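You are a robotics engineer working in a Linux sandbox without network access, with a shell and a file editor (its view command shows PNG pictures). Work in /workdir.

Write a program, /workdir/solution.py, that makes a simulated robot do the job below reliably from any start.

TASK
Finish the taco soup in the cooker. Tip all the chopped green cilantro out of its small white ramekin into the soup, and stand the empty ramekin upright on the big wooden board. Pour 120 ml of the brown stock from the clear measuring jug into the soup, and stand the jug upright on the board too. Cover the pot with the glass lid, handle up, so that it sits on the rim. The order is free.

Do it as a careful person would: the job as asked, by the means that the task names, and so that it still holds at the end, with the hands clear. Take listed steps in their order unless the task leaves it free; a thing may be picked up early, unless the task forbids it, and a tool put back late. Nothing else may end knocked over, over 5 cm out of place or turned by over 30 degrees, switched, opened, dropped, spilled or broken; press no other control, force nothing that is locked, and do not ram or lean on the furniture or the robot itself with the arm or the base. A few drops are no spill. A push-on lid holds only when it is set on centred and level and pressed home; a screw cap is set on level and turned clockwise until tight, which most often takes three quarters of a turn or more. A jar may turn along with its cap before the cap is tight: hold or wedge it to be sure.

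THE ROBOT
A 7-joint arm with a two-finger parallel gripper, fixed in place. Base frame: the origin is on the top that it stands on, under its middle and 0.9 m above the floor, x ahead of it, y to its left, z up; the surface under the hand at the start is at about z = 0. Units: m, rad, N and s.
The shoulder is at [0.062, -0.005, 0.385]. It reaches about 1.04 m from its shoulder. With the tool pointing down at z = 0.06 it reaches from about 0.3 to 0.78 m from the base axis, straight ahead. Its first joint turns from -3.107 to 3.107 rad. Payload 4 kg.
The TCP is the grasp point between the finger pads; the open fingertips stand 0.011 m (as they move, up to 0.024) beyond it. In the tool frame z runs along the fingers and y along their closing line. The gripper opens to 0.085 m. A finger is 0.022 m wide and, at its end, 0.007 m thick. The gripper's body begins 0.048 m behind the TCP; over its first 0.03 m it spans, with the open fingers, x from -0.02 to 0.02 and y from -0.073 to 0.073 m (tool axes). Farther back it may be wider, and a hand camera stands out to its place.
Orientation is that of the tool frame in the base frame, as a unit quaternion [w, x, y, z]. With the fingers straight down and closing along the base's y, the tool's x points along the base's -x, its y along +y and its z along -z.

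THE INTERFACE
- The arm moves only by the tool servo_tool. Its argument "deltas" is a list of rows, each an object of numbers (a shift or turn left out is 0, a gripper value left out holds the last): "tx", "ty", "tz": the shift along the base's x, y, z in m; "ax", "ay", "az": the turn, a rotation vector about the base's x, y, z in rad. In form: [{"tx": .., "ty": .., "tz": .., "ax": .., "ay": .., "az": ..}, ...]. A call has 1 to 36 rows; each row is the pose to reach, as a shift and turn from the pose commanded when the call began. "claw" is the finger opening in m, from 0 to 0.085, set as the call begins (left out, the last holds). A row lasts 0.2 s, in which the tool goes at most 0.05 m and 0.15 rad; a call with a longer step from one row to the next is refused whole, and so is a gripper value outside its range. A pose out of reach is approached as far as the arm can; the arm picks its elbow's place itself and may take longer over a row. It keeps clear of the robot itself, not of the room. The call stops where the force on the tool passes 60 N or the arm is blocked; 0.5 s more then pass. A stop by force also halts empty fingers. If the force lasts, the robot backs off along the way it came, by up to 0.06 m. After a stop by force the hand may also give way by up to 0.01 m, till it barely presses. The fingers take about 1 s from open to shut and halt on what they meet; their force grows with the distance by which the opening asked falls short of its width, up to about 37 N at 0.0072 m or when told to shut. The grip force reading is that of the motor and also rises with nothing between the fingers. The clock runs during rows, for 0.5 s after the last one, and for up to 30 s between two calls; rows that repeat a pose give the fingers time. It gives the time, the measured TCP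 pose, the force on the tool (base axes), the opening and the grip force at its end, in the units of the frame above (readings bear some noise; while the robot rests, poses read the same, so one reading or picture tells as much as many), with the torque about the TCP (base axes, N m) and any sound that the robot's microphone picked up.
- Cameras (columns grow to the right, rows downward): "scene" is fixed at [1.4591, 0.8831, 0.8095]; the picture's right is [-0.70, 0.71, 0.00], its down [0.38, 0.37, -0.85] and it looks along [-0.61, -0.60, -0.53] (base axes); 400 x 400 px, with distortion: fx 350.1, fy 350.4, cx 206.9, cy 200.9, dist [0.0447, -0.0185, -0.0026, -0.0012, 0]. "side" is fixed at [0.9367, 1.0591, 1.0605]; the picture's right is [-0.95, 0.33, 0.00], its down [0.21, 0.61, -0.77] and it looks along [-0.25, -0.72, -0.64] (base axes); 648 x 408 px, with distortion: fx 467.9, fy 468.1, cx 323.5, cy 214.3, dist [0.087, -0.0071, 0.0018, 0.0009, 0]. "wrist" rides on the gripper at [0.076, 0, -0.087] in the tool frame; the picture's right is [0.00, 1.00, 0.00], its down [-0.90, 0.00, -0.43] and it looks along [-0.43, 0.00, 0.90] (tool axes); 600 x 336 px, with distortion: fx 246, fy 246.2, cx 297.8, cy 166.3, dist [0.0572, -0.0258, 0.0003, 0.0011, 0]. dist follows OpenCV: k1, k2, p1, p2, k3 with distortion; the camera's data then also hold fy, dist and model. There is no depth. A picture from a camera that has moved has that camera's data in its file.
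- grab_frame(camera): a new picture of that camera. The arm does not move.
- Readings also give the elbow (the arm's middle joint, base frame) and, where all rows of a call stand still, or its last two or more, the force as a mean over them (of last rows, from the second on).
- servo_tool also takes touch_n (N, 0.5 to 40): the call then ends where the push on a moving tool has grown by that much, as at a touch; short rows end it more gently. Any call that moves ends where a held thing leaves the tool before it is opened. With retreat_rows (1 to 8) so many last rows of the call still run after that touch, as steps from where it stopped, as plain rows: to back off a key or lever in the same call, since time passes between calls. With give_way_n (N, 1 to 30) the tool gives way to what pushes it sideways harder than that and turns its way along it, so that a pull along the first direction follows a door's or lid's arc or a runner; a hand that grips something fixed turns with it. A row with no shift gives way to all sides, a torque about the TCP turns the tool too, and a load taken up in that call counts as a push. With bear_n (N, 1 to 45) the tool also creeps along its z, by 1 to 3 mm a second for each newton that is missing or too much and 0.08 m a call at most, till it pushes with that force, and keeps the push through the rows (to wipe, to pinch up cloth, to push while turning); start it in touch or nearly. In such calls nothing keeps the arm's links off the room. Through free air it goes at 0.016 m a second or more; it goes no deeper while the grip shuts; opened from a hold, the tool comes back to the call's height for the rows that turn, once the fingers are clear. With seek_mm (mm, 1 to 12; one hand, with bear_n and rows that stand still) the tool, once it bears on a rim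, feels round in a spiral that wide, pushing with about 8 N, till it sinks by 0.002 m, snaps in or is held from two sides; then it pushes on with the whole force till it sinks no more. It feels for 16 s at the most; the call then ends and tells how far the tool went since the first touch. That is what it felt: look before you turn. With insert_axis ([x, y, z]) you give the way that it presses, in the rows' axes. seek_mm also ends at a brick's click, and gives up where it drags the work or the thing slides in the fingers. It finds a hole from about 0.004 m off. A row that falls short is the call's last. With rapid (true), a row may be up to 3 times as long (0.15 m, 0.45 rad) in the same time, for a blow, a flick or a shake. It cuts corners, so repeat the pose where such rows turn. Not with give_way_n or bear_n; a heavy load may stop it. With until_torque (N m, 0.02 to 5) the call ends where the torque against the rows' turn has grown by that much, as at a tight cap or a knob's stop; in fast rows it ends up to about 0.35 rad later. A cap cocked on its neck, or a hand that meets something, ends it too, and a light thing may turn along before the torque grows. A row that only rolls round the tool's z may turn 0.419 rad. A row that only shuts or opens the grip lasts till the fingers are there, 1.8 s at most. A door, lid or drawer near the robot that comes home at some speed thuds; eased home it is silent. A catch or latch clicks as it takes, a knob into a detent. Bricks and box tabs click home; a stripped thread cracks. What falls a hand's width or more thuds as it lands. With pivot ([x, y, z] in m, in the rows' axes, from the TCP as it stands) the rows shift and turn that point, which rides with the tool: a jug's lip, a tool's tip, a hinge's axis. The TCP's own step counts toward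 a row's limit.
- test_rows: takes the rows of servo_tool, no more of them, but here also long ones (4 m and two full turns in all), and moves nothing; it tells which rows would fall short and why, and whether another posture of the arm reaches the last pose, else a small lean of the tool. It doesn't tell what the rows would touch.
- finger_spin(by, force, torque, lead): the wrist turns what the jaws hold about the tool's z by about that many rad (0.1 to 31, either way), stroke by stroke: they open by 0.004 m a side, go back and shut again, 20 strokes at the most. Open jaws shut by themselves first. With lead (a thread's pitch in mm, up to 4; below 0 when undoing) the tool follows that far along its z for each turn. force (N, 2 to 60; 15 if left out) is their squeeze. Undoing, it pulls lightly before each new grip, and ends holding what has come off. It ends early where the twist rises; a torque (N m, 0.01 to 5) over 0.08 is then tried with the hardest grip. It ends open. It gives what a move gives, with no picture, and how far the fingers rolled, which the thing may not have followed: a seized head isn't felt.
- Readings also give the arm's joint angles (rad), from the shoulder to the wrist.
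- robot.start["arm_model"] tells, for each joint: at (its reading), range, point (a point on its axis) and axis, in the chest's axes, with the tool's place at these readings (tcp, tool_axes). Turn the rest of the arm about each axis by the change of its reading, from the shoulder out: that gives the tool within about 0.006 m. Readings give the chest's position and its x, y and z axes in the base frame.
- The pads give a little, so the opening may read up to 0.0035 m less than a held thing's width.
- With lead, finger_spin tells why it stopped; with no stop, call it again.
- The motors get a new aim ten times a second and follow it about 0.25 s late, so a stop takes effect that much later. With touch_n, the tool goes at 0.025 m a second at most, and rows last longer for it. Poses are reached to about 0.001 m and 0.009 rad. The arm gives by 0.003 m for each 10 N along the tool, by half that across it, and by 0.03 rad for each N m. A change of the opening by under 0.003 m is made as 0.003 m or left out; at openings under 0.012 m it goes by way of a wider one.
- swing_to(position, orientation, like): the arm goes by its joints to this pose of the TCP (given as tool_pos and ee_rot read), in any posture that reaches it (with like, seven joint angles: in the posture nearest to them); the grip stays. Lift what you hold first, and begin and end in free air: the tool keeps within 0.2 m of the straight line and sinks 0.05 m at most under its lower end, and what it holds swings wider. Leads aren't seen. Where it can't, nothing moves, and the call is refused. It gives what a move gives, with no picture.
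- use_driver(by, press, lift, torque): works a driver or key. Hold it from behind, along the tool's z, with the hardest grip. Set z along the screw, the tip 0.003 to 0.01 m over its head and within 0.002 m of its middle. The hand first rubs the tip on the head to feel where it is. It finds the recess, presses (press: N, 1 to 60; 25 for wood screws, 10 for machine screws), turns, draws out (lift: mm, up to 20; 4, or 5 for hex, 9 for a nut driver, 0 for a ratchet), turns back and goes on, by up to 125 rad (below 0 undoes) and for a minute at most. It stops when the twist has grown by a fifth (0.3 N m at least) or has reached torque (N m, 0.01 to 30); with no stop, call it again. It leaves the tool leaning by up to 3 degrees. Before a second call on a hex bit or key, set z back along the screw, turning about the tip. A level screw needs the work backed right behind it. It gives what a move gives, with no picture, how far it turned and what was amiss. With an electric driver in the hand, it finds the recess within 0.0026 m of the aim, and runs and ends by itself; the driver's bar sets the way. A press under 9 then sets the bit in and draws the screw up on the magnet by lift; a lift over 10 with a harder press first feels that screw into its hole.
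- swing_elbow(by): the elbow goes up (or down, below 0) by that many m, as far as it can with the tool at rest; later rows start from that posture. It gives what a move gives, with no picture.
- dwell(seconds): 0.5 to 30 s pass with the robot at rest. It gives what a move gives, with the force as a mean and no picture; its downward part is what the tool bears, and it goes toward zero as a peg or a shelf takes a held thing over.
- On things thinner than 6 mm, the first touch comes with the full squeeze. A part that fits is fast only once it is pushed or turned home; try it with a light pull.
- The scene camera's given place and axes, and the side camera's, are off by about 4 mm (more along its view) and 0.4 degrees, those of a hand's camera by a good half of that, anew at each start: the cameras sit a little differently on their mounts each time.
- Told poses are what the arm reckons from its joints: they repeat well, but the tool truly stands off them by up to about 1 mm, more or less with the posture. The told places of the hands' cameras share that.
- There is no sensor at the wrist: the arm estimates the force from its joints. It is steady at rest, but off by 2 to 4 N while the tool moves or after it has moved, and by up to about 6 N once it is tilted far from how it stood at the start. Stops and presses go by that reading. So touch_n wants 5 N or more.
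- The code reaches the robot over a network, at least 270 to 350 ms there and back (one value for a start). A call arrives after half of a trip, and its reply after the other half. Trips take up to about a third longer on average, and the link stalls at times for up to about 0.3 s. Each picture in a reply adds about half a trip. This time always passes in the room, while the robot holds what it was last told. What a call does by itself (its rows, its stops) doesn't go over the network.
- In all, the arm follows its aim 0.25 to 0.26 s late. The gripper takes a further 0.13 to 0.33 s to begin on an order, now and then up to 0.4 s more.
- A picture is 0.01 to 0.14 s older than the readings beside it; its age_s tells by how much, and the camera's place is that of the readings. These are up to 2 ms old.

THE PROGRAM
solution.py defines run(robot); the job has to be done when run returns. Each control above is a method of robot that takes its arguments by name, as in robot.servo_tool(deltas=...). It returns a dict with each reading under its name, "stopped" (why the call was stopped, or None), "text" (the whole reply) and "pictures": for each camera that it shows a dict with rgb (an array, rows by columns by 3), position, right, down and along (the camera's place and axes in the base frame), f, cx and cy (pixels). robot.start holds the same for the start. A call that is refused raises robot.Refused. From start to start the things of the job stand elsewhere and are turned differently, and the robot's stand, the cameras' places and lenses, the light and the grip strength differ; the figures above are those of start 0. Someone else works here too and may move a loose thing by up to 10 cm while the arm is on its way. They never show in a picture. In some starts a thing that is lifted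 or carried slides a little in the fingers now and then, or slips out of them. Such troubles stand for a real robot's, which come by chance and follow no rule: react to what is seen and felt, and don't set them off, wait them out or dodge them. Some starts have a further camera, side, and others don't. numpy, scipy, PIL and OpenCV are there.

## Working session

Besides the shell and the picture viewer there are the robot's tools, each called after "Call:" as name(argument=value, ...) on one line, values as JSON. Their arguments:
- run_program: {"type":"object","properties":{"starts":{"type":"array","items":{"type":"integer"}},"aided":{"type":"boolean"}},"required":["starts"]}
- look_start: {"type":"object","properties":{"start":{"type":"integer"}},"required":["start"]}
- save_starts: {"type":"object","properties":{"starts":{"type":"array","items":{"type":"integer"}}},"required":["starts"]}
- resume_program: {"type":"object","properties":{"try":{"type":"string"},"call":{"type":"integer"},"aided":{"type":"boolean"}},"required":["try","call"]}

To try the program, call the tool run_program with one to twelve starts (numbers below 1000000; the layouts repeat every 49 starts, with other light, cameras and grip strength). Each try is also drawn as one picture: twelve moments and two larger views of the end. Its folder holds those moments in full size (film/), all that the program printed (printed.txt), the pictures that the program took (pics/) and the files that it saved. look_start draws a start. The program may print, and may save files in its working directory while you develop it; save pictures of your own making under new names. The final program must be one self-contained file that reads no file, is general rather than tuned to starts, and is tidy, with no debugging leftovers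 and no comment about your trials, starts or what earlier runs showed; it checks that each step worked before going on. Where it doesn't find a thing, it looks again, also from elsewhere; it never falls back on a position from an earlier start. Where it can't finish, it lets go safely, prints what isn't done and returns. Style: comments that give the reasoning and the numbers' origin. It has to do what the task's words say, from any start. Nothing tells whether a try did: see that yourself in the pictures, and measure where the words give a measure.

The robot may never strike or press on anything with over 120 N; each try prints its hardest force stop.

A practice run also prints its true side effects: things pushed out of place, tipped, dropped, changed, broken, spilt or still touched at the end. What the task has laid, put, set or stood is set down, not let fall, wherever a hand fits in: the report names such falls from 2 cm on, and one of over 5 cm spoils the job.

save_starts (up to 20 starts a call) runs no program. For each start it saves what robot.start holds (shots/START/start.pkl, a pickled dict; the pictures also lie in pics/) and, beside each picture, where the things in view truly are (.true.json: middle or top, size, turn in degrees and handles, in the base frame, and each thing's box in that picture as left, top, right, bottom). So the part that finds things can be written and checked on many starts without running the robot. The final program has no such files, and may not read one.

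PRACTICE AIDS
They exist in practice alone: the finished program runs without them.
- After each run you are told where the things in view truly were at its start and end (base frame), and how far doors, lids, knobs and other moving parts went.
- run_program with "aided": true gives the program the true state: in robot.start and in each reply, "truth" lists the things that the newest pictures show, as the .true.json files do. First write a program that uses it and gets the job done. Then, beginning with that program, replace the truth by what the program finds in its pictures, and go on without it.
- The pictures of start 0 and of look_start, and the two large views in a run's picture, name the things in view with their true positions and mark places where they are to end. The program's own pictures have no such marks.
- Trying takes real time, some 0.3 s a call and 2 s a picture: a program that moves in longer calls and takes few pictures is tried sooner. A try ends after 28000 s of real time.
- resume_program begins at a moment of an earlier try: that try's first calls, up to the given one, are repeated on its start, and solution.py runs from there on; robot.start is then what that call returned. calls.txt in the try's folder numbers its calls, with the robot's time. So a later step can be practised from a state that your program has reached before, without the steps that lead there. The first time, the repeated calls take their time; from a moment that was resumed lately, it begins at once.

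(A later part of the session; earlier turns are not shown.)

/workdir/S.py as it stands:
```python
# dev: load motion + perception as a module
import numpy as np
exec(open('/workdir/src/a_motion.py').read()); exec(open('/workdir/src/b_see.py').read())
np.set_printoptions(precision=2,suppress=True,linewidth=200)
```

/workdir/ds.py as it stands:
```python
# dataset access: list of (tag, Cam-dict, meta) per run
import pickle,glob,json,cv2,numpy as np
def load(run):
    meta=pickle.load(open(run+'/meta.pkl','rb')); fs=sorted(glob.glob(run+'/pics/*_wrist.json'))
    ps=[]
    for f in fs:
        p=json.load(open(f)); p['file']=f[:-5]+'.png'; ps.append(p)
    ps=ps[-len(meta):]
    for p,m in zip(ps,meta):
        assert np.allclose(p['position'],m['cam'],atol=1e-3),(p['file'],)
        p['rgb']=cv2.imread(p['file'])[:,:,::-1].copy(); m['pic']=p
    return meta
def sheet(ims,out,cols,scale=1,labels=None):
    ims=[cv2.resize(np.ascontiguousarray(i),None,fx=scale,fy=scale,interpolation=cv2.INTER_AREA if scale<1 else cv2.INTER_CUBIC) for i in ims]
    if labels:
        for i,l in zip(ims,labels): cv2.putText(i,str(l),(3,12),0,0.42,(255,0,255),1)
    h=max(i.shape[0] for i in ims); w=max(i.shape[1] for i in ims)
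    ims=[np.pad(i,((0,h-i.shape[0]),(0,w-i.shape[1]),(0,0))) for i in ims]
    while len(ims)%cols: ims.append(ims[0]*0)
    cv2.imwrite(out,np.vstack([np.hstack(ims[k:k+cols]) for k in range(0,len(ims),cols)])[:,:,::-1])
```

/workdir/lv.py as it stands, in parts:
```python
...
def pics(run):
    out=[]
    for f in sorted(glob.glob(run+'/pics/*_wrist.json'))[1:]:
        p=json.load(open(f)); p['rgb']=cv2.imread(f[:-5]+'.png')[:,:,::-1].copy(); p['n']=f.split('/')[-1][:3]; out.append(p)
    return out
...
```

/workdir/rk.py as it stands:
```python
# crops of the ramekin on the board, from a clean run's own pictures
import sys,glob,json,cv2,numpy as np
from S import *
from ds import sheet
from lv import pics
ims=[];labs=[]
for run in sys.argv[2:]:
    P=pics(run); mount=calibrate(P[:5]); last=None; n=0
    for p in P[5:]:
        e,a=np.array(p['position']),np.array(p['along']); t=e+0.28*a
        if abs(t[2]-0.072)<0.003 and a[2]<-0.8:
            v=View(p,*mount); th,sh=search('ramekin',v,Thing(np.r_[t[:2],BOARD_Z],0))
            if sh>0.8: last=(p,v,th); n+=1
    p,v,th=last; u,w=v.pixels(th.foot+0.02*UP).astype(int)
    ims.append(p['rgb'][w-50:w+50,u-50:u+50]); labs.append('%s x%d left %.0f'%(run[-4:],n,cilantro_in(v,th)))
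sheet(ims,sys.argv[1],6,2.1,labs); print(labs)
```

Call:
run_program(starts=[6071,6072,6073,6074,6027,6042,6043,6048,6052,6053,6065,6070], aided=false)

```text
start 6071: the program ran to its end; ended at 603 s after 221 calls; force stops 0; side effects: none; picture: runs/026_start6071/film.png
truly, at the start (base frame, m): cilantro ramekin middle [0.729, 0.237, 0.023], turned -106.0 degrees; cooker pot middle [0.55, 0.5, 0.14], turned 0.0 degrees; wooden board middle [0.073, 0.393, 0.016], turned 3.0 degrees; measuring jug middle [0.504, -0.035, 0.073], turned -37.0 degrees; glass lid middle [0.85, 0.02, 0.04], turned 0.0 degrees; cooker pot rim top [0.55, 0.5, 0.193], turned 0.0 degrees
truly, at the end (base frame, m): cilantro ramekin middle [0.188, 0.536, 0.055], turned -94.0 degrees; cooker pot middle [0.55, 0.5, 0.14], turned 0.0 degrees; wooden board middle [0.073, 0.393, 0.016], turned 3.0 degrees; measuring jug middle [-0.094, 0.519, 0.105], turned -149.0 degrees; glass lid middle [0.549, 0.501, 0.233], turned 0.0 degrees; cooker pot rim top [0.55, 0.5, 0.193], turned 0.0 degrees; multi-cooker middle [0.551, 0.498, 0.097], turned 0.0 degrees; cooker dial middle [0.517, 0.319, 0.082], turned to 180.0 degrees (shut 0.0, open 180.0)
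truly, parts that move: cooker dial turns from 0 (shut) to 180 (open) degrees: 180 at the start, 180 to 180 on the way, 180 at the end; cilantro stem turns from -100 (shut) to 100 (open) degrees: -0.3 at the start, -0.6 to -0.3 on the way, -0.6 at the end; cilantro stem tip turns from -100 (shut) to 100 (open) degrees: -0.3 at the start, -0.5 to -0.3 on the way, -0.5 at the end; cilantro stem turns from -100 (shut) to 100 (open) degrees: -0.6 at the start, -0.6 to -0.6 on the way, -0.6 at the end; cilantro stem turns from -100 (shut) to 100 (open) degrees: 0.2 at the start, 0.2 to 0.2 on the way, 0.2 at the end; cilantro stem tip turns from -100 (shut) to 100 (open) degrees: -0.5 at the start, -0.5 to -0.5 on the way, -0.5 at the end; cilantro stem tip turns from -100 (shut) to 100 (open) degrees: -0 at the start, -0 to -0 on the way, -0 at the end; dial turns from 0 (shut) to 355 (open) degrees: 0 at the start, 0 to 0 on the way, 0 at the end
Poured about 117 ml of stock, by the level in the jug

start 6072: the program ran to its end; ended at 435 s after 154 calls; force stops 0; side effects: none; picture: runs/026_start6072/film.png
truly, at the start (base frame, m): cilantro ramekin middle [0.519, 0.135, 0.023], turned 6.0 degrees; cooker pot middle [0.55, -0.15, 0.14], turned 180.0 degrees; wooden board middle [1.027, -0.044, 0.016], turned -177.0 degrees; measuring jug middle [0.792, 0.394, 0.073], turned 156.0 degrees; glass lid middle [0.136, 0.338, 0.04], turned -170.0 degrees; cooker pot rim top [0.55, -0.15, 0.193], turned 180.0 degrees
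truly, at the end (base frame, m): cilantro ramekin middle [0.899, 0.005, 0.055], turned 38.0 degrees; cooker pot middle [0.55, -0.15, 0.14], turned 180.0 degrees; wooden board middle [1.027, -0.044, 0.016], turned -177.0 degrees; measuring jug middle [0.781, 0.123, 0.105], turned 124.0 degrees; glass lid middle [0.55, -0.151, 0.233], turned 0.0 degrees; cooker pot rim top [0.55, -0.15, 0.193], turned 180.0 degrees; multi-cooker middle [0.548, -0.148, 0.097], turned 180.0 degrees; cooker dial middle [0.583, 0.031, 0.082], turned to 180.0 degrees (shut 0.0, open 180.0)
truly, parts that move: cilantro stem tip turns from -100 (shut) to 100 (open) degrees: -0.9 at the start, -0.9 to -0.3 on the way, -0.3 at the end; cilantro stem turns from -100 (shut) to 100 (open) degrees: -2 at the start, -2 to -2 on the way, -2 at the end; cooker dial turns from 0 (shut) to 180 (open) degrees: 180 at the start, 180 to 180 on the way, 180 at the end; thermometer needle turns from -115 (shut) to 115 (open) degrees: -0.9 at the start, -9.3 to -0.9 on the way, -9.3 at the end; top right island unit drawer slides from 0 (shut) to 475 (open) mm: 0 at the start, 0 to 0 on the way, 0 at the end; dial turns from 0 (shut) to 355 (open) degrees: 0 at the start, 0 to 0 on the way, 0 at the end
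Poured about 127 ml of stock, by the level in the jug

start 6073: the program ran to its end; ended at 559 s after 210 calls; force stops 0; side effects: none; picture: runs/026_start6073/film.png
truly, at the start (base frame, m): cilantro ramekin middle [0.564, 0.119, 0.023], turned 163.0 degrees; cooker pot middle [0.55, -0.15, 0.14], turned 180.0 degrees; wooden board middle [1.027, -0.044, 0.016], turned -177.0 degrees; measuring jug middle [0.913, 0.343, 0.073], turned -24.0 degrees; glass lid middle [0.105, 0.363, 0.04], turned -17.0 degrees; cooker pot rim top [0.55, -0.15, 0.193], turned 180.0 degrees
truly, at the end (base frame, m): cilantro ramekin middle [0.898, 0.004, 0.055], turned -166.0 degrees; cooker pot middle [0.55, -0.15, 0.14], turned 180.0 degrees; wooden board middle [1.027, -0.044, 0.016], turned -177.0 degrees; measuring jug middle [0.797, 0.113, 0.105], turned 8.0 degrees; glass lid middle [0.55, -0.15, 0.233], turned 180.0 degrees; cooker pot rim top [0.55, -0.15, 0.193], turned 180.0 degrees; multi-cooker middle [0.548, -0.148, 0.097], turned 180.0 degrees; cooker dial middle [0.583, 0.031, 0.082], turned to 180.0 degrees (shut 0.0, open 180.0)
truly, parts that move: cilantro stem tip turns from -100 (shut) to 100 (open) degrees: -0.9 at the start, -0.9 to -0.9 on the way, -0.9 at the end; cilantro stem turns from -100 (shut) to 100 (open) degrees: -2 at the start, -2 to -2 on the way, -2 at the end; cilantro stem tip turns from -100 (shut) to 100 (open) degrees: -0.3 at the start, -0.3 to -0.3 on the way, -0.3 at the end; cooker dial turns from 0 (shut) to 180 (open) degrees: 180 at the start, 180 to 180 on the way, 180 at the end; thermometer needle turns from -115 (shut) to 115 (open) degrees: -0.9 at the start, -11.7 to -0.9 on the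 way, -11.7 at the end; cilantro stem tip turns from -100 (shut) to 100 (open) degrees: -0.3 at the start, -0.9 to -0.3 on the way, -0.3 at the end; dial turns from 0 (shut) to 355 (open) degrees: 0 at the start, 0 to 0 on the way, 0 at the end; top right island unit drawer slides from 0 (shut) to 475 (open) mm: 0 at the start, 0 to 0 on the way, 0 at the end
Poured about 131 ml of stock, by the level in the jug

start 6074: the program ran to its end; ended at 477 s after 176 calls; force stops 0; side effects: none; picture: runs/026_start6074/film.png
truly, at the start (base frame, m): cilantro ramekin middle [0.595, -0.259, 0.023], turned 114.0 degrees; cooker pot middle [0.778, -0.07, 0.14], turned -45.0 degrees; wooden board middle [0.365, 0.191, 0.016], turned -42.0 degrees; measuring jug middle [0.126, -0.251, 0.073], turned 143.0 degrees; glass lid middle [0.589, -0.633, 0.04], turned 143.0 degrees; cooker pot rim top [0.778, -0.07, 0.193], turned -45.0 degrees
truly, at the end (base frame, m): cilantro ramekin middle [0.522, 0.247, 0.055], turned 142.0 degrees; cooker pot middle [0.778, -0.07, 0.14], turned -45.0 degrees; wooden board middle [0.365, 0.191, 0.016], turned -42.0 degrees; measuring jug middle [0.335, 0.393, 0.105], turned 149.0 degrees; glass lid middle [0.778, -0.07, 0.233], turned 136.0 degrees; cooker pot rim top [0.778, -0.07, 0.193], turned -45.0 degrees; multi-cooker middle [0.777, -0.073, 0.097], turned -45.0 degrees; cooker dial middle [0.626, -0.176, 0.082], turned to 180.0 degrees (shut 0.0, open 180.0)
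truly, parts that move: cooker dial turns from 0 (shut) to 180 (open) degrees: 180 at the start, 180 to 180 on the way, 180 at the end; cilantro stem tip turns from -100 (shut) to 100 (open) degrees: -0.9 at the start, -0.9 to -0.3 on the way, -0.5 at the end; cilantro stem turns from -100 (shut) to 100 (open) degrees: -2 at the start, -2 to -0.3 on the way, -0.6 at the end; thermometer needle turns from -115 (shut) to 115 (open) degrees: -0.9 at the start, -1.9 to -0.9 on the way, -1.9 at the end; cilantro stem turns from -100 (shut) to 100 (open) degrees: -0.6 at the start, -0.6 to -0.6 on the way, -0.6 at the end; cilantro stem tip turns from -100 (shut) to 100 (open) degrees: -0.5 at the start, -0.5 to -0.5 on the way, -0.5 at the end; cilantro stem turns from -100 (shut) to 100 (open) degrees: 0.2 at the start, 0.2 to 0.2 on the way, 0.2 at the end; cilantro stem turns from -100 (shut) to 100 (open) degrees: -1.5 at the start, -1.5 to -1.5 on the way, -1.5 at the end
Poured about 126 ml of stock, by the level in the jug

start 6027: the program ran to its end; ended at 544 s after 201 calls; force stops 0; side effects: none; picture: runs/026_start6027/film.png
truly, at the start (base frame, m): cilantro ramekin middle [0.588, 0.103, 0.023], turned 140.0 degrees; cooker pot middle [0.55, -0.15, 0.14], turned 180.0 degrees; wooden board middle [1.027, -0.044, 0.016], turned -177.0 degrees; measuring jug middle [0.902, 0.358, 0.073], turned 66.0 degrees; glass lid middle [0.051, 0.385, 0.04], turned 1.0 degrees; cooker pot rim top [0.55, -0.15, 0.193], turned 180.0 degrees
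truly, at the end (base frame, m): cilantro ramekin middle [0.904, 0.002, 0.055], turned -180.0 degrees; cooker pot middle [0.55, -0.15, 0.14], turned 180.0 degrees; wooden board middle [1.027, -0.044, 0.016], turned -177.0 degrees; measuring jug middle [0.817, 0.114, 0.106], turned 31.0 degrees; glass lid middle [0.551, -0.149, 0.233], turned -179.0 degrees; cooker pot rim top [0.55, -0.15, 0.193], turned 180.0 degrees; multi-cooker middle [0.548, -0.148, 0.097], turned 180.0 degrees; cooker dial middle [0.583, 0.031, 0.082], turned to 180.0 degrees (shut 0.0, open 180.0)
truly, parts that move: cilantro stem turns from -100 (shut) to 100 (open) degrees: -2 at the start, -2 to -2 on the way, -2 at the end; cooker dial turns from 0 (shut) to 180 (open) degrees: 180 at the start, 180 to 180 on the way, 180 at the end; thermometer needle turns from -115 (shut) to 115 (open) degrees: -0.9 at the start, -5.4 to -0.9 on the way, -5.4 at the end; cilantro stem tip turns from -100 (shut) to 100 (open) degrees: -0.3 at the start, -0.9 to -0.3 on the way, -0.9 at the end; cilantro stem tip turns from -100 (shut) to 100 (open) degrees: -0.9 at the start, -0.9 to -0.9 on the way, -0.9 at the end; cilantro stem tip turns from -100 (shut) to 100 (open) degrees: -0.3 at the start, -0.3 to -0.3 on the way, -0.3 at the end; top right island unit drawer slides from 0 (shut) to 475 (open) mm: 0 at the start, 0 to 0 on the way, 0 at the end; second right island unit drawer slides from 0 (shut) to 475 (open) mm: 0 at the start, 0 to 0 on the way, 0 at the end
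Poured about 122 ml of stock, by the level in the jug

start 6042: the program ran to its end; ended at 479 s after 176 calls; force stops 0; side effects: none; picture: runs/026_start6042/film.png
truly, at the start (base frame, m): cilantro ramekin middle [0.603, 0.174, 0.023], turned -87.0 degrees; cooker pot middle [0.65, 0.5, 0.14], turned 0.0 degrees; wooden board middle [0.173, 0.393, 0.016], turned 3.0 degrees; measuring jug middle [0.464, -0.062, 0.073], turned 114.0 degrees; glass lid middle [0.974, 0.011, 0.04], turned 4.0 degrees; cooker pot rim top [0.65, 0.5, 0.193], turned 0.0 degrees; cilantro leaf middle [0.207, 0.282, 0.044], turned 38.0 degrees; cilantro leaf middle [0.178, 0.306, 0.04], turned 53.0 degrees; cilantro leaf middle [0.205, 0.278, 0.04], turned -7.0 degrees; cilantro leaf middle [0.191, 0.349, 0.037], turned 7.0 degrees; cilantro leaf middle [0.168, 0.323, 0.036], turned -59.0 degrees; cilantro stem middle [0.183, 0.266, 0.039], turned to -0.3 degrees (shut -100.0, open 100.0); cilantro leaf middle [0.191, 0.301, 0.036], turned -64.0 degrees; cilantro leaf middle [0.129, 0.324, 0.037], turned -41.0 degrees; cilantro stem tip middle [0.159, 0.285, 0.037], turned to -0.2 degrees (shut -100.0, open 100.0); cilantro sprig middle [0.144, 0.277, 0.038], turned -16.0 degrees
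truly, at the end (base frame, m): cilantro ramekin middle [0.311, 0.484, 0.055], turned -26.0 degrees; cooker pot middle [0.65, 0.5, 0.14], turned 0.0 degrees; wooden board middle [0.173, 0.393, 0.016], turned 3.0 degrees; measuring jug middle [0.16, 0.544, 0.105], turned 115.0 degrees; glass lid middle [0.65, 0.503, 0.233], turned 0.0 degrees; cooker pot rim top [0.65, 0.5, 0.193], turned 0.0 degrees; multi-cooker middle [0.651, 0.498, 0.097], turned 0.0 degrees; cooker dial middle [0.617, 0.319, 0.082], turned to 180.0 degrees (shut 0.0, open 180.0)
truly, parts that move: cilantro stem turns from -100 (shut) to 100 (open) degrees: -0.3 at the start, -2 to 0.2 on the way, 0.2 at the end; cilantro stem tip turns from -100 (shut) to 100 (open) degrees: -0.2 at the start, -0.9 to -0 on the way, -0.5 at the end; cooker dial turns from 0 (shut) to 180 (open) degrees: 180 at the start, 180 to 180 on the way, 180 at the end; thermometer needle turns from -115 (shut) to 115 (open) degrees: -0.8 at the start, -10.9 to -0.8 on the way, -10.9 at the end; dial turns from 0 (shut) to 355 (open) degrees: 0 at the start, 0 to 0 on the way, 0 at the end; cilantro stem turns from -100 (shut) to 100 (open) degrees: -0.6 at the start, -0.6 to -0.6 on the way, -0.6 at the end; cilantro stem turns from -100 (shut) to 100 (open) degrees: 0.2 at the start, 0.2 to 0.2 on the way, 0.2 at the end; cilantro stem tip turns from -100 (shut) to 100 (open) degrees: -0 at the start, -0 to -0 on the way, -0 at the end
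Poured about 118 ml of stock, by the level in the jug

start 6043: the program ran to its end; ended at 666 s after 240 calls; force stops 0; side effects: none; picture: runs/026_start6043/film.png
truly, at the start (base frame, m): cilantro ramekin middle [0.501, 0.097, 0.023], turned -168.0 degrees; cooker pot middle [0.55, -0.15, 0.14], turned -180.0 degrees; wooden board middle [1.027, -0.043, 0.016], turned -177.0 degrees; measuring jug middle [0.872, 0.37, 0.073], turned -75.0 degrees; glass lid middle [0.06, 0.339, 0.04], turned -158.0 degrees; cooker pot rim top [0.55, -0.15, 0.193], turned -180.0 degrees
truly, at the end (base frame, m): cilantro ramekin middle [0.888, -0.021, 0.055], turned -138.0 degrees; cooker pot middle [0.55, -0.15, 0.14], turned -180.0 degrees; wooden board middle [1.027, -0.043, 0.016], turned -177.0 degrees; measuring jug middle [0.781, 0.09, 0.105], turned -106.0 degrees; glass lid middle [0.551, -0.148, 0.233], turned 0.0 degrees; cooker pot rim top [0.55, -0.15, 0.193], turned -180.0 degrees; multi-cooker middle [0.549, -0.148, 0.097], turned -180.0 degrees; cooker dial middle [0.583, 0.031, 0.082], turned to 180.0 degrees (shut 0.0, open 180.0)
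truly, parts that move: cooker dial turns from 0 (shut) to 180 (open) degrees: 180 at the start, 180 to 180 on the way, 180 at the end; cilantro stem turns from -100 (shut) to 100 (open) degrees: -2 at the start, -2 to -2 on the way, -2 at the end; thermometer needle turns from -115 (shut) to 115 (open) degrees: -1.1 at the start, -12.9 to -1.1 on the way, -12.9 at the end; cilantro stem tip turns from -100 (shut) to 100 (open) degrees: -0.3 at the start, -0.9 to -0.3 on the way, -0.3 at the end; cilantro stem tip turns from -100 (shut) to 100 (open) degrees: -0.3 at the start, -0.3 to -0.3 on the way, -0.3 at the end; cilantro stem tip turns from -100 (shut) to 100 (open) degrees: 0.2 at the start, 0.2 to 0.2 on the way, 0.2 at the end; cilantro stem tip turns from -100 (shut) to 100 (open) degrees: -0.9 at the start, -0.9 to -0.9 on the way, -0.9 at the end; dial turns from 0 (shut) to 355 (open) degrees: 0 at the start, 0 to 0 on the way, 0 at the end
Poured about 117 ml of stock, by the level in the jug

start 6048: the program ran to its end; ended at 446 s after 165 calls; force stops 0; side effects: none; picture: runs/026_start6048/film.png
truly, at the start (base frame, m): cilantro ramekin middle [0.759, 0.243, 0.023], turned -93.0 degrees; cooker pot middle [0.6, 0.5, 0.14], turned 0.0 degrees; wooden board middle [0.123, 0.393, 0.016], turned 3.0 degrees; measuring jug middle [0.398, -0.03, 0.073], turned 43.0 degrees; glass lid middle [0.782, -0.041, 0.04], turned 176.0 degrees; cooker pot rim top [0.6, 0.5, 0.193], turned 0.0 degrees
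truly, at the end (base frame, m): cilantro ramekin middle [0.207, 0.546, 0.055], turned -62.0 degrees; cooker pot middle [0.6, 0.5, 0.14], turned 0.0 degrees; wooden board middle [0.123, 0.393, 0.016], turned 3.0 degrees; measuring jug middle [0.042, 0.537, 0.105], turned 42.0 degrees; glass lid middle [0.599, 0.501, 0.233], turned -180.0 degrees; cooker pot rim top [0.6, 0.5, 0.193], turned 0.0 degrees; multi-cooker middle [0.601, 0.498, 0.097], turned 0.0 degrees; cooker dial middle [0.567, 0.319, 0.082], turned to 180.0 degrees (shut 0.0, open 180.0)
truly, parts that move: cooker dial turns from 0 (shut) to 180 (open) degrees: 180 at the start, 180 to 180 on the way, 180 at the end; thermometer needle turns from -115 (shut) to 115 (open) degrees: -0.8 at the start, -1 to -0.8 on the way, -1 at the end; cilantro stem turns from -100 (shut) to 100 (open) degrees: -0.3 at the start, -2 to 0.2 on the way, 0.2 at the end; cilantro stem tip turns from -100 (shut) to 100 (open) degrees: -0.3 at the start, -0.9 to -0.3 on the way, -0.5 at the end; cilantro stem turns from -100 (shut) to 100 (open) degrees: -0.6 at the start, -0.6 to -0.6 on the way, -0.6 at the end; cilantro stem turns from -100 (shut) to 100 (open) degrees: 0.2 at the start, 0.2 to 0.2 on the way, 0.2 at the end; cilantro stem tip turns from -100 (shut) to 100 (open) degrees: -0.5 at the start, -0.5 to -0.5 on the way, -0.5 at the end; cilantro stem tip turns from -100 (shut) to 100 (open) degrees: -0 at the start, -0 to -0 on the way, -0 at the end
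cover_pot: the lid is no longer where it was
Poured about 132 ml of stock, by the level in the jug

start 6052: the program ran to its end; ended at 664 s after 233 calls; force stops 0; side effects: none; picture: runs/026_start6052/film.png
truly, at the start (base frame, m): cilantro ramekin middle [0.53, -0.22, 0.023], turned -131.0 degrees; cooker pot middle [0.707, 0.0, 0.14], turned -45.0 degrees; wooden board middle [0.294, 0.262, 0.016], turned -42.0 degrees; measuring jug middle [0.155, -0.261, 0.073], turned -42.0 degrees; glass lid middle [0.686, -0.662, 0.04], turned -53.0 degrees; cooker pot rim top [0.707, 0.0, 0.193], turned -45.0 degrees; fluted teaspoon middle [0.414, 0.075, 0.038], turned 24.0 degrees; cooker dial middle [0.556, -0.105, 0.082], turned to 180.0 degrees (shut 0.0, open 180.0)
truly, at the end (base frame, m): cilantro ramekin middle [0.387, 0.369, 0.055], turned -101.0 degrees; cooker pot middle [0.707, 0.0, 0.14], turned -45.0 degrees; wooden board middle [0.294, 0.262, 0.016], turned -42.0 degrees; measuring jug middle [0.482, 0.245, 0.105], turned -149.0 degrees; glass lid middle [0.709, -0.001, 0.233], turned -44.0 degrees; cooker pot rim top [0.707, 0.0, 0.193], turned -45.0 degrees; multi-cooker middle [0.707, -0.002, 0.097], turned -45.0 degrees; cooker dial middle [0.556, -0.105, 0.082], turned to 180.0 degrees (shut 0.0, open 180.0)
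truly, parts that move: cooker dial turns from 0 (shut) to 180 (open) degrees: 180 at the start, 180 to 180 on the way, 180 at the end; cilantro stem tip turns from -100 (shut) to 100 (open) degrees: -0.9 at the start, -0.9 to -0.3 on the way, -0.3 at the end; cilantro stem turns from -100 (shut) to 100 (open) degrees: -2 at the start, -2 to -0.3 on the way, -0.3 at the end; thermometer needle turns from -115 (shut) to 115 (open) degrees: -1.5 at the start, -1.8 to -1.5 on the way, -1.8 at the end; cilantro stem turns from -100 (shut) to 100 (open) degrees: -0.6 at the start, -0.6 to -0.6 on the way, -0.6 at the end; cilantro stem turns from -100 (shut) to 100 (open) degrees: 0.2 at the start, 0.2 to 0.2 on the way, 0.2 at the end; cilantro stem tip turns from -100 (shut) to 100 (open) degrees: -0.5 at the start, -0.5 to -0.5 on the way, -0.5 at the end; cilantro stem tip turns from -100 (shut) to 100 (open) degrees: -0 at the start, -0 to -0 on the way, -0 at the end
Poured about 128 ml of stock, by the level in the jug

start 6053: the program ran to its end; ended at 622 s after 214 calls; force stops 0; side effects: none; picture: runs/026_start6053/film.png
truly, at the start (base frame, m): cilantro ramekin middle [0.262, -0.779, 0.023], turned 85.0 degrees; cooker pot middle [0.5, -0.6, 0.14], turned -90.0 degrees; wooden board middle [0.393, -0.123, 0.016], turned -87.0 degrees; measuring jug middle [-0.001, -0.251, 0.073], turned 171.0 degrees; glass lid middle [-0.018, -0.842, 0.04], turned -1.0 degrees; cooker pot rim top [0.5, -0.6, 0.193], turned -90.0 degrees
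truly, at the end (base frame, m): cilantro ramekin middle [0.542, -0.273, 0.055], turned 141.0 degrees; cooker pot middle [0.5, -0.6, 0.14], turned -90.0 degrees; wooden board middle [0.393, -0.123, 0.016], turned -87.0 degrees; measuring jug middle [0.548, -0.14, 0.105], turned -36.0 degrees; glass lid middle [0.501, -0.602, 0.233], turned 90.0 degrees; cooker pot rim top [0.5, -0.6, 0.193], turned -90.0 degrees; multi-cooker middle [0.498, -0.602, 0.097], turned -90.0 degrees; cooker dial middle [0.319, -0.567, 0.082], turned to 180.0 degrees (shut 0.0, open 180.0)
truly, parts that move: cooker dial turns from 0 (shut) to 180 (open) degrees: 180 at the start, 180 to 180 on the way, 180 at the end; cilantro stem turns from -100 (shut) to 100 (open) degrees: -2 at the start, -2 to -0.3 on the way, -0.6 at the end; thermometer needle turns from -115 (shut) to 115 (open) degrees: -1.2 at the start, -1.3 to -1.2 on the way, -1.3 at the end; cilantro stem tip turns from -100 (shut) to 100 (open) degrees: -0.3 at the start, -0.6 to -0 on the way, -0.6 at the end; cilantro stem turns from -100 (shut) to 100 (open) degrees: -0.6 at the start, -0.6 to -0.6 on the way, -0.6 at the end; cilantro stem turns from -100 (shut) to 100 (open) degrees: -1.5 at the start, -1.5 to -1.5 on the way, -1.5 at the end; dial turns from 0 (shut) to 355 (open) degrees: 0 at the start, 0 to 0 on the way, 0 at the end; cilantro stem tip turns from -100 (shut) to 100 (open) degrees: -0.9 at the start, -0.9 to -0.9 on the way, -0.9 at the end
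Poured about 122 ml of stock, by the level in the jug

start 6065: the program ran to its end; ended at 624 s after 236 calls; force stops 0; side effects: none; picture: runs/026_start6065/film.png
truly, at the start (base frame, m): cilantro ramekin middle [0.552, 0.211, 0.023], turned -176.0 degrees; cooker pot middle [0.55, 0.5, 0.14], turned 0.0 degrees; wooden board middle [0.073, 0.393, 0.016], turned 3.0 degrees; measuring jug middle [0.571, 0.025, 0.073], turned 164.0 degrees; glass lid middle [0.925, -0.031, 0.04], turned -10.0 degrees; cooker pot rim top [0.55, 0.5, 0.193], turned 0.0 degrees
truly, at the end (base frame, m): cilantro ramekin middle [0.186, 0.535, 0.055], turned -56.0 degrees; cooker pot middle [0.55, 0.5, 0.14], turned 0.0 degrees; wooden board middle [0.073, 0.393, 0.016], turned 3.0 degrees; measuring jug middle [-0.029, 0.531, 0.105], turned -113.0 degrees; glass lid middle [0.55, 0.501, 0.233], turned 0.0 degrees; cooker pot rim top [0.55, 0.5, 0.193], turned 0.0 degrees; multi-cooker middle [0.551, 0.498, 0.097], turned 0.0 degrees; cooker dial middle [0.517, 0.319, 0.082], turned to 180.0 degrees (shut 0.0, open 180.0)
truly, parts that move: cooker dial turns from 0 (shut) to 180 (open) degrees: 180 at the start, 180 to 180 on the way, 180 at the end; cilantro stem tip turns from -100 (shut) to 100 (open) degrees: -0.3 at the start, -0.5 to -0.3 on the way, -0.5 at the end; thermometer needle turns from -115 (shut) to 115 (open) degrees: -2.9 at the start, -3 to -2.9 on the way, -3 at the end; cilantro stem turns from -100 (shut) to 100 (open) degrees: -0.3 at the start, -0.6 to 0.2 on the way, 0.2 at the end; cilantro stem turns from -100 (shut) to 100 (open) degrees: -0.6 at the start, -0.6 to -0.6 on the way, -0.6 at the end; cilantro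 stem turns from -100 (shut) to 100 (open) degrees: 0.2 at the start, 0.2 to 0.2 on the way, 0.2 at the end; cilantro stem tip turns from -100 (shut) to 100 (open) degrees: -0.5 at the start, -0.5 to -0.5 on the way, -0.5 at the end; cilantro stem tip turns from -100 (shut) to 100 (open) degrees: -0 at the start, -0 to -0 on the way, -0 at the end
add_stock: the arm fell short (stopped in row 7: the held thing left the tool; the commanded pose is now the measured one)
Poured about 118 ml of stock, by the level in the jug

start 6070: the program ran to its end; ended at 557 s after 202 calls; force stops 0; side effects: none; picture: runs/026_start6070/film.png
truly, at the start (base frame, m): cilantro ramekin middle [0.516, 0.171, 0.023], turned 105.0 degrees; cooker pot middle [0.55, -0.15, 0.14], turned 180.0 degrees; wooden board middle [1.027, -0.044, 0.016], turned -177.0 degrees; measuring jug middle [0.901, 0.331, 0.073], turned -149.0 degrees; glass lid middle [0.119, 0.32, 0.04], turned 93.0 degrees; cooker pot rim top [0.55, -0.15, 0.193], turned 180.0 degrees; multi-cooker plug middle [0.465, -0.475, 0.09], turned 180.0 degrees
truly, at the end (base frame, m): cilantro ramekin middle [0.895, 0.003, 0.055], turned 134.0 degrees; cooker pot middle [0.55, -0.15, 0.14], turned 180.0 degrees; wooden board middle [1.027, -0.044, 0.016], turned -177.0 degrees; measuring jug middle [0.77, 0.099, 0.105], turned -149.0 degrees; glass lid middle [0.55, -0.152, 0.233], turned 0.0 degrees; cooker pot rim top [0.55, -0.15, 0.193], turned 180.0 degrees; multi-cooker middle [0.548, -0.148, 0.097], turned 180.0 degrees; cooker dial middle [0.583, 0.031, 0.082], turned to 180.0 degrees (shut 0.0, open 180.0)
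truly, parts that move: cilantro stem tip turns from -100 (shut) to 100 (open) degrees: -0.9 at the start, -0.9 to -0.9 on the way, -0.9 at the end; cilantro stem turns from -100 (shut) to 100 (open) degrees: -2 at the start, -2 to -2 on the way, -2 at the end; cilantro stem tip turns from -100 (shut) to 100 (open) degrees: -0.3 at the start, -0.3 to -0.3 on the way, -0.3 at the end; cooker dial turns from 0 (shut) to 180 (open) degrees: 180 at the start, 180 to 180 on the way, 180 at the end; thermometer needle turns from -115 (shut) to 115 (open) degrees: -1 at the start, -6 to -1 on the way, -6 at the end; cilantro stem tip turns from -100 (shut) to 100 (open) degrees: -0.3 at the start, -0.9 to -0.3 on the way, -0.3 at the end; top right island unit drawer slides from 0 (shut) to 475 (open) mm: 0 at the start, 0 to 0 on the way, 0 at the end; second right island unit drawer slides from 0 (shut) to 475 (open) mm: 0 at the start, 0 to 0 on the way, 0 at the end
Poured about 115 ml of stock, by the level in the jug
```

```bash
cd /workdir && cp solution.py runs/sol_026_clean.py; python3 rk.py v/rk26.png runs/026_start*; python3 lv.py runs/026_start*; python3 - <<'E'
import glob,cv2,numpy as np
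from ds import sheet
from lv import pics
ims=[];labs=[]
P=pics('runs/026_start6065')
low=[i for i,p in enumerate(P) if -0.6<p['along'][2]<-0.42 and p['position'][2]<0.3 and p['down'][2]>0]
print([(i,P[i]['n']) for i in low]); k=[b for a,b in zip(low,low[1:]) if b-a>1][0]
for i in (k-3,k-2,k-1): ims.append(P[i]['rgb']); labs.append('6065 '+P[i]['n'])
P=pics('runs/026_start6048')
for i in (-7,-6,-5,-4): print(P[i]['n'],np.round(P[i]['position'],3))
for i in (-5,-4): ims.append(P[i]['rgb']); labs.append('6048 '+P[i]['n'])
P=pics('runs/026_start6027'); low=[i for i,p in enumerate(P) if -0.6<p['along'][2]<-0.42 and p['position'][2]<0.3 and p['down'][2]>0]
ims.append(P[low[-1]]['rgb']); labs.append('6027 '+P[low[-1]]['n'])
sheet(ims,'v/ev26.png',3,0.9,labs)
E
```

```text
['6027 x1 left 56', '6042 x1 left 37', '6043 x2 left 65', '6048 x1 left 42', '6052 x1 left 0', '6053 x2 left 74', '6065 x1 left 33', '6070 x1 left 1', '6071 x2 left 221', '6072 x1 left 31', '6073 x1 left 40', '6074 x1 left 24']
start6027 C 269(0.73) 269(0.74) 266(0.74) | C 264(0.74) 268(0.79) 263(0.84) | B 149(0.58) 142(0.57) 142(0.66)
start6042 C 230(0.74) 231(0.75) 231(0.75) | B 115(0.68) 114(0.69) 112(0.63)
start6043 C 214(0.73) 216(0.77) 213(0.79) | C 212(0.78) 213(0.84) 208(0.84) | B 94(0.58) 98(0.61) 97(0.77)
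start6048 C 273(0.69) 275(0.69) 278(0.69) | B 142(0.54) 144(0.54) 144(0.57)
start6052 C 288(0.60) 290(0.63) 291(0.75) | B 176(0.49) 182(0.53) 186(0.64) | B 163(0.55) 163(0.67) 164(0.60)
start6053 C 274(0.66) 271(0.66) 273(0.67) | B 151(0.66) 153(0.62) 144(0.58)
start6065 C 225(0.67) 224(0.65) 223(0.68) | C 222(0.56) 223(0.57) 224(0.69) | B 96(0.64) 92(0.66) 104(0.81) 104(0.66) 105(0.87)
start6070 C 235(0.77) 232(0.81) 236(0.79) | C 236(0.73) 237(0.73) 240(0.70) | B 0(0.00) 111(0.57) 121(0.66)
start6071 C 219(0.69) 218(0.65) 219(0.73) | B 101(0.60) 104(0.64) 96(0.76)
start6072 C 212(0.65) 211(0.66) 214(0.70) | B 82(0.57) 86(0.59) 87(0.67)
start6073 C 279(0.69) 279(0.70) 276(0.71) | C 270(0.72) 268(0.73) 267(0.80) | B 136(0.59) 130(0.57) 150(0.59) 145(0.54) 130(0.78)
start6074 C 289(0.63) 290(0.66) 286(0.68) | B 167(0.69) 163(0.65) 171(0.85)
[(15, '089'), (16, '093'), (17, '099'), (24, '141'), (25, '145'), (26, '150'), (33, '196'), (34, '201'), (35, '205'), (36, '209'), (37, '214')]
167 [ 0.8  -0.05  0.23]
173 [0.6  0.5  0.55]
177 [ 0.75 -0.04  0.37]
182 [ 0.7  -0.01  0.37]
```

View /workdir/v/rk26.png

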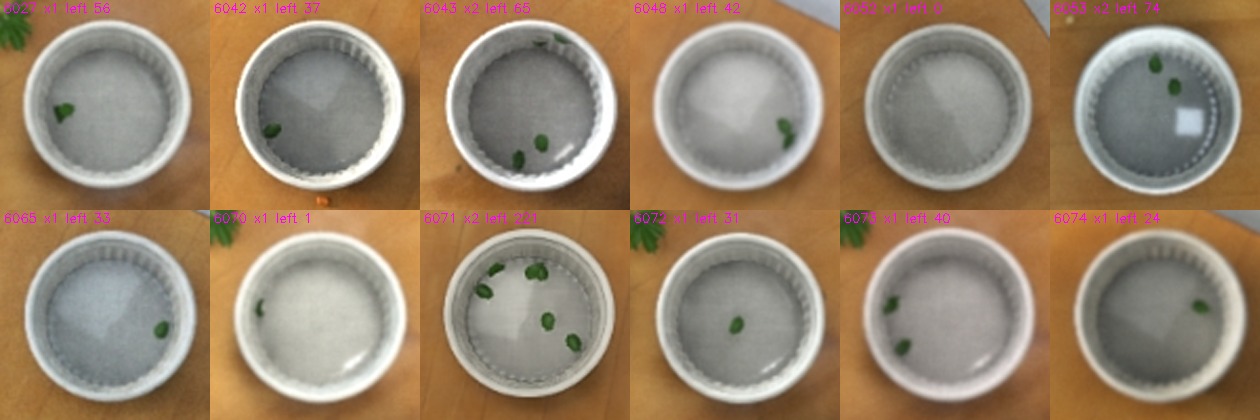

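View /workdir/v/ev26.png

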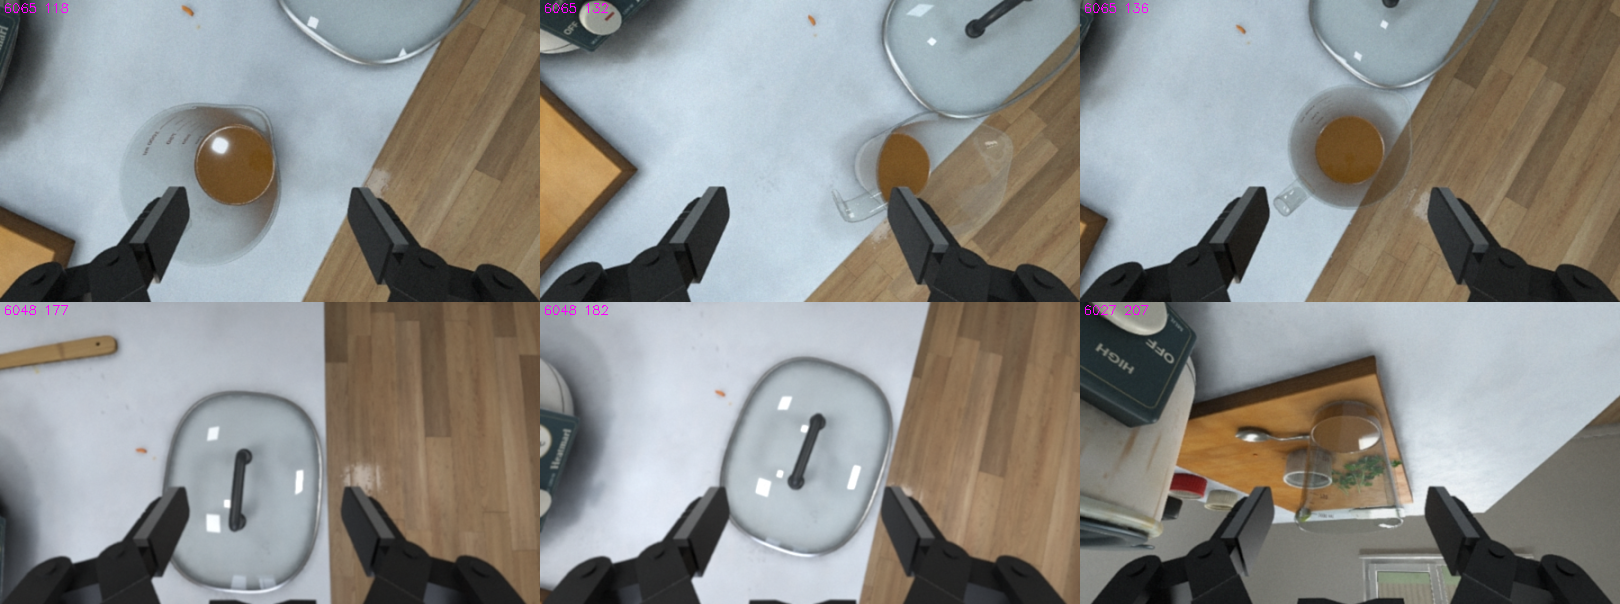

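```bash
cd /workdir && cmp solution.py runs/026_start6070/solution.py && echo same-as-run && grep -n -i -E "open\(|pickle|truth|start [0-9]|trial|earlier run|debug|TODO|imwrite|import " solution.py; sed -n '/^LID = /,/^# -* grips/p' solution.py
```

```text
same-as-run
11:from collections import namedtuple
12:from contextlib import suppress
13:from itertools import islice
15:import cv2
16:import numpy as np
17:from scipy import ndimage
18:from scipy.spatial.distance import cdist
19:from scipy.spatial.transform import Rotation
LID = (0.16, 0.1285, 3.0)
BOARD = (0.29, 0.2225, 60.0)


def on_pot(lid):
    return lid.foot[2] > SEAT_Z / 2


def oval(a, b, power, z=0.0, count=96):
    t = (np.arange(count) + 0.5) * 2 * np.pi / count
    r = (abs(np.cos(t)) ** power + abs(np.sin(t)) ** power) ** (-1 / power)
    return vec(a * r * np.cos(t), b * r * np.sin(t), z)


def circle(radius, z, count=64):
    return oval(radius, radius, 2, z, count)


def band(a, b, power, inner, outer):
    """A test for the points between two scaled copies of a superellipse."""
    def within(x, y):
        size = (abs(x / a) ** power + abs(y / b) ** power) ** (1 / power)
        return (inner <= size) & (size < outer)
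    return within


def ring(inner, outer):
    return band(1, 1, 2, inner, outer)


def through(count, *corners):
    """Evenly spaced points along a path of straight pieces."""
    corners = np.array(corners, float)
    way = np.r_[0, np.cumsum(norm(np.diff(corners, axis=0)))]
    return vec(*[np.interp(np.linspace(0, way[-1], count), way, c) for c in corners.T])


def strip(x, y, half_x, half_y):
    """A test for the points of a rectangle."""
    return lambda a, b: (abs(a - x) < half_x) & (abs(b - y) < half_y)


# How each thing looks from above: its reach, the yaws worth trying, and patches of
# (colour, height, shape) that must all be there. The floor is as brown as the board and the
# stock, so what surrounds these weighs most.
PATTERNS = {
    "pot": (0.25, 18, [("teal", 0.2, band(*POT, 0.82, 0.98)),
                       ("not teal", 0.2, band(*POT, 1.05, 1.2)),
                       ("brown", 0.135, band(*POT, 0, 0.5))]),
    "board": (0.42, 45, [("brown", BOARD_Z, band(*BOARD, 0.85, 0.98)),
                         ("brown", BOARD_Z, band(*BOARD, 0, 0.85))]
              + [("not brown", BOARD_Z, strip(0.315 * s, 0, 0.02, 0.22)) for s in (1, -1)]
              + [("not brown", BOARD_Z, strip(0, 0.2475 * s, 0.29, 0.02)) for s in (1, -1)]),
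    "lid": (0.16, 24, [("dark", LID_BAR_Z, strip(0, 0, 0.052, 0.007)),
                       ("not dark", LID_BAR_Z, band(0.075, 0.025, 4, 1, 1.4)),
                       ("pale", 0.02, band(*LID, 0.4, 0.8))]),
    "jug": (0.1, 1, [("brown", 0.035, ring(0, 0.03)), ("brown", 0.035, ring(0.03, 0.045)),
                     ("not brown", 0.035, ring(0.058, 0.07)), ("pale", 0.02, ring(0.06, 0.1))]),
    "ramekin": (0.06, 1, [("green", 0.035, ring(0, 0.028)), ("not green", 0.046, ring(0.04, 0.05)),
                          ("pale", 0.046, ring(0.04, 0.05))])}


def overhead(views, colour, P):
    """The sum of a colour at points over the views, and how many views saw each point."""
    values = np.array([view.sample(colour, view.pixels(P)) for view in views])
    return np.nansum(values, 0), np.isfinite(values).sum(0).astype(np.float32)


def cells(middle, span, cell=CELL):
    steps = cell * np.arange(-round(span / cell), round(span / cell) + 1)
    return middle + vec(steps[:, None], steps, 0.0)


def matches(name, views, middle, span):
    """The places within span of a point where a thing's pattern matches, the best first."""
    reach, turns, patches = PATTERNS[name]
    P, local = cells(middle, span + reach), cells(0.0, reach)
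    maps = [overhead(views, colour, P + z * UP) for colour, z, _ in patches]
    yaws = np.arange(turns) * np.pi / turns
    match = np.tile(norm(P - middle) < span, (turns, 1, 1)).astype(np.float32)
    # A patch that is partly out of sight counts for less; a board's far side may well be.
    enough = 0.3 if name == "board" else 1.0
    for k, yaw in enumerate(yaws):
        x, y, _ = np.moveaxis(local @ spin(yaw), -1, 0)
        for (total, seen), (_, _, shape) in zip(maps, patches):
            kernel = (shape(x, y) / shape(x, y).sum()).astype(np.float32)
            match[k] *= (cv2.filter2D(total, -1, kernel)
                         / np.maximum(cv2.filter2D(seen, -1, kernel), enough))
    while match.max() > 0.1:
        k, i, j = np.unravel_index(match.argmax(), match.shape)
        yield Thing(P[i, j], yaws[k])
        match[:, norm(P - P[i, j]) < 0.12] = 0


# An outline is a list of edges: curves that are darker on their left, seen from above, or,
# where they have radii, the outlines of bodies made of balls.
Edge = namedtuple("Edge", "points radii", defaults=[None])
HALF_TURN = np.array([-1, -1, 1])
POT_SIDE = oval(*POT, 0.197, 128)[8:56]
EAR = through(24, [0.19, -0.0475, 0.198], [0.205, -0.0465, 0.198], [0.215, -0.0415, 0.198],
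              [0.219, -0.03, 0.198], [0.219, 0.03, 0.198], [0.215, 0.0415, 0.198],
              [0.205, 0.0465, 0.198], [0.19, 0.0475, 0.198])
LID_ARM = np.vstack([through(22, [0.002, 0, LID_BAR_Z], [0.037, 0, LID_BAR_Z], [0.0448, 0, 0.0666],
                             [0.048, 0, 0.059], [0.048, 0, 0.036]),
                     circle(0.01, 0.0335, 16) + [0.048, 0, 0]])
OUTLINES = {"pot": [Edge(e * way) for e in (POT_SIDE, EAR) for way in (1, HALF_TURN)],
            "lid": [Edge(np.vstack([LID_ARM, LID_ARM * HALF_TURN]),
                         np.tile([0.008] * 22 + [0.003] * 16, 2))]}
JUG_HANDLE = Edge(through(24, [-0.068, 0, 0.132], [-0.083, 0, 0.132], [-0.094, 0, 0.126],
                          [-0.098, 0, 0.114], [-0.097, 0, 0.04]), np.linspace(0.01, 0.007, 24))
SPOUT = Edge(through(32, [0.0505, -0.032, 0.145], [0.069, -0.008, 0.145], [0.071, 0, 0.145],
                     [0.069, 0.008, 0.145], [0.0505, 0.032, 0.145]))


def bore(height):
    """The jug's inner radius."""
    return 0.0473 + 0.085 * height


# The two circles (radius, height) that a round thing shows, each with its alternatives: the
# jug's rim and the stock's edge, and the outside and inside of the ramekin's rim.
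CIRCLES = {"jug": [[(0.0588, 0.145)], [(bore(z), z) for z in (0.015, 0.025, 0.035, 0.045)]],
           "ramekin": [[(0.0448, 0.0437)], [(0.04, 0.0468)]]}


def runs(edge, view, thing):
    """An edge as it shows in a view, in runs of four points in the thing's frame."""
    if edge.radii is None:
        return edge.points.reshape(-1, 4, 3)
    eye = (view.eye - thing.foot) @ spin(thing.yaw)
    back = unit(eye - edge.points)
    side = unit(np.cross(back, [1.0, 0, 0]))
    rings = circle(1.0, 0.0) @ np.stack([side, np.cross(back, side), back], 1)
    arcs = (edge.points[:, None] + rings * edge.radii[:, None, None]).reshape(-1, 4, 3)
    passes = norm(np.cross(unit(arcs[:, 1:3].mean(1) - eye)[:, None], edge.points - eye))
    return arcs[(passes > edge.radii - 0.0002).all(1)]


def fit(name, view, thing):
    """The pose of the pot or the lid, refined by its outline, and how well that shows (0 to
    1). Averaging along a run evens out the grain, and no run counts for more than 1."""
    for share in (1.0, 0.3):
        P = np.vstack([runs(edge, view, thing) for edge in OUTLINES[name]])

        def score(tries, reach):
            feet, R = vec(*tries.T[:2], thing.foot[2])[:, None, None], flip(spin(tries[:, 2:]))
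            return np.tanh(view.step("not red", feet + P @ R, reach).mean(-1) / 0.3).mean(1)

        (x, y, yaw), shown = settle(score, [*thing.foot[:2], thing.yaw],
                                    share * np.array([0.008, 0.008, 0.08]), 6 * share)
        thing = Thing(np.array([x, y, thing.foot[2]]), yaw)
    return thing, shown


def clarity(view, curve):
    """How well a curve shows, over its part in sight, if that is 40 % or more."""
    values = view.follows(curve)
    return np.nansum(values, -1) / np.maximum(np.isfinite(values).sum(-1), 0.4 * values.shape[-1])


def recognise(name, view, thing):
    """A thing's pose close to where it was thought to be, and how well it shows there."""
    if name in OUTLINES:
        thing, shown = fit(name, view, thing)
        if name == "lid" and not on_pot(thing):     # other dark things have no such rim
            shown = min(shown, clarity(view, thing.foot + oval(*LID, 0.008) @ spin(thing.yaw).T))
        return thing, shown
    P = cells(thing.foot, 0.036, 0.0015)
    shown = np.mean([np.max([clarity(view, P[:, :, None] + circle(*c)) for c in choices], 0)
                     for choices in CIRCLES[name]], 0)
    foot, yaw = P.reshape(-1, 3)[shown.argmax()], thing.yaw
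    if name == "jug":
        def sticks_out(yaw):
            P = np.vstack([runs(edge, view, Thing(foot, yaw)) for edge in (JUG_HANDLE, SPOUT)])
            return np.nan_to_num(view.follows(foot + P @ spin(yaw).T)).mean()
        yaw = max(rad(np.arange(0, 360, 3)), key=sticks_out)
    return Thing(foot, yaw), shown.max()


def search(name, view, thing):
    """Like recognise, but also where the thing may have been moved to, 10 cm and a bit."""
    if name == "lid" and on_pot(thing):      # over the soup, its pattern does not show
        guesses = [Thing(thing.foot + step, thing.yaw) for step in circle(0.018, 0.0, 8)]
    else:
        guesses = list(islice(matches(name, [view], thing.foot, 0.13), 2))
    return max((recognise(name, view, guess) for guess in [thing] + guesses), key=lambda f: f[1])


def cilantro_in(view, ramekin):
    """The green area inside a ramekin seen from above, in square mm; one bit has about 40."""
    P = cells(ramekin.foot + 0.04 * UP, 0.04, 0.001)
    inside = norm((P - ramekin.foot)[..., :2]) < 0.038
    return np.nansum(view.sample("green", view.pixels(P))[inside])


def stock_in(view, jug):
    """The stock in ml, from a low view, and how well its surface shows. The depth is taken
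    from the surface to the stock's lower edge, so that the camera's errors drop out."""
    around = circle(1.0, 0.0, 96).reshape(-1, 4, 3)

    def surface(tries, reach):
        x, y, z = tries.T[:, :, None, None]
        P = vec(x, y, jug.foot[2] + z) + bore(z)[..., None] * around
        steps = np.hypot(*[view.step(colour, P, reach).mean(-1) for colour in ("grey", "warm")])
        return (steps / (steps + 0.05)).mean(1)

    depths = np.arange(0.008, 0.056, 0.001)      # 60 to 430 ml
    tries = vec(*grid(*jug.foot[:2, None] + [-0.003, 0, 0.003], depths))
    (x, y, top), shown = settle(surface, tries[np.argmax(surface(tries, 1.5))], 0.002, 1.5)
    # The lower edge is a peak within 5 mm of the jug's 3 mm floor. A surface that was fitted
    # nearer along the line of sight has both of them higher by that line's slope.
    back = view.eye - jug.foot
    height, nearer = back[2], ([x, y] - jug.foot[:2]) @ unit(back[:2])
    z = 0.0035 + nearer * height / (norm(back[:2]) - bore(0)) + np.linspace(-0.006, 0.006, 121)
    front, middle = heading(bearing(back) + np.linspace(-0.8, 0.8, 60)), vec(x, y, jug.foot[2])
    steps = view.step("warm", middle + bore(0) * front + z[:, None, None] * UP, 1.5).mean(1)
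    peaks = np.flatnonzero((steps == ndimage.maximum_filter1d(steps, 21))[10:-10]) + 10
    if not len(peaks):
        return 0.0, 0.0
    low = z[peaks[steps[peaks].argmax()]]
    # Calibrated on known amounts: the lower edge shows 0.9 mm too low on the pale counter and
    # 0.2 mm too high on the wood; glare, a bright ring on the meniscus, hides up to 1 mm.
    across = middle + bore(top) * front + (top + np.linspace(-0.005, 0.005, 21))[:, None, None] * UP
    greys = np.nan_to_num(view.sample("grey", view.pixels(across))).mean(1)
    glare = ramp(greys.max() - greys[[0, -1]].max(), 0.08, 0.24)
    depth = (top - low) * (height - 0.002) / (height - low)
    depth += (0.0002 if jug.foot[2] else -0.0009) + 0.001 * glare
    return 1e6 * np.pi * bore(depth / 2) ** 2 * depth, shown


# -------------------------------------------------------------------- grips
```

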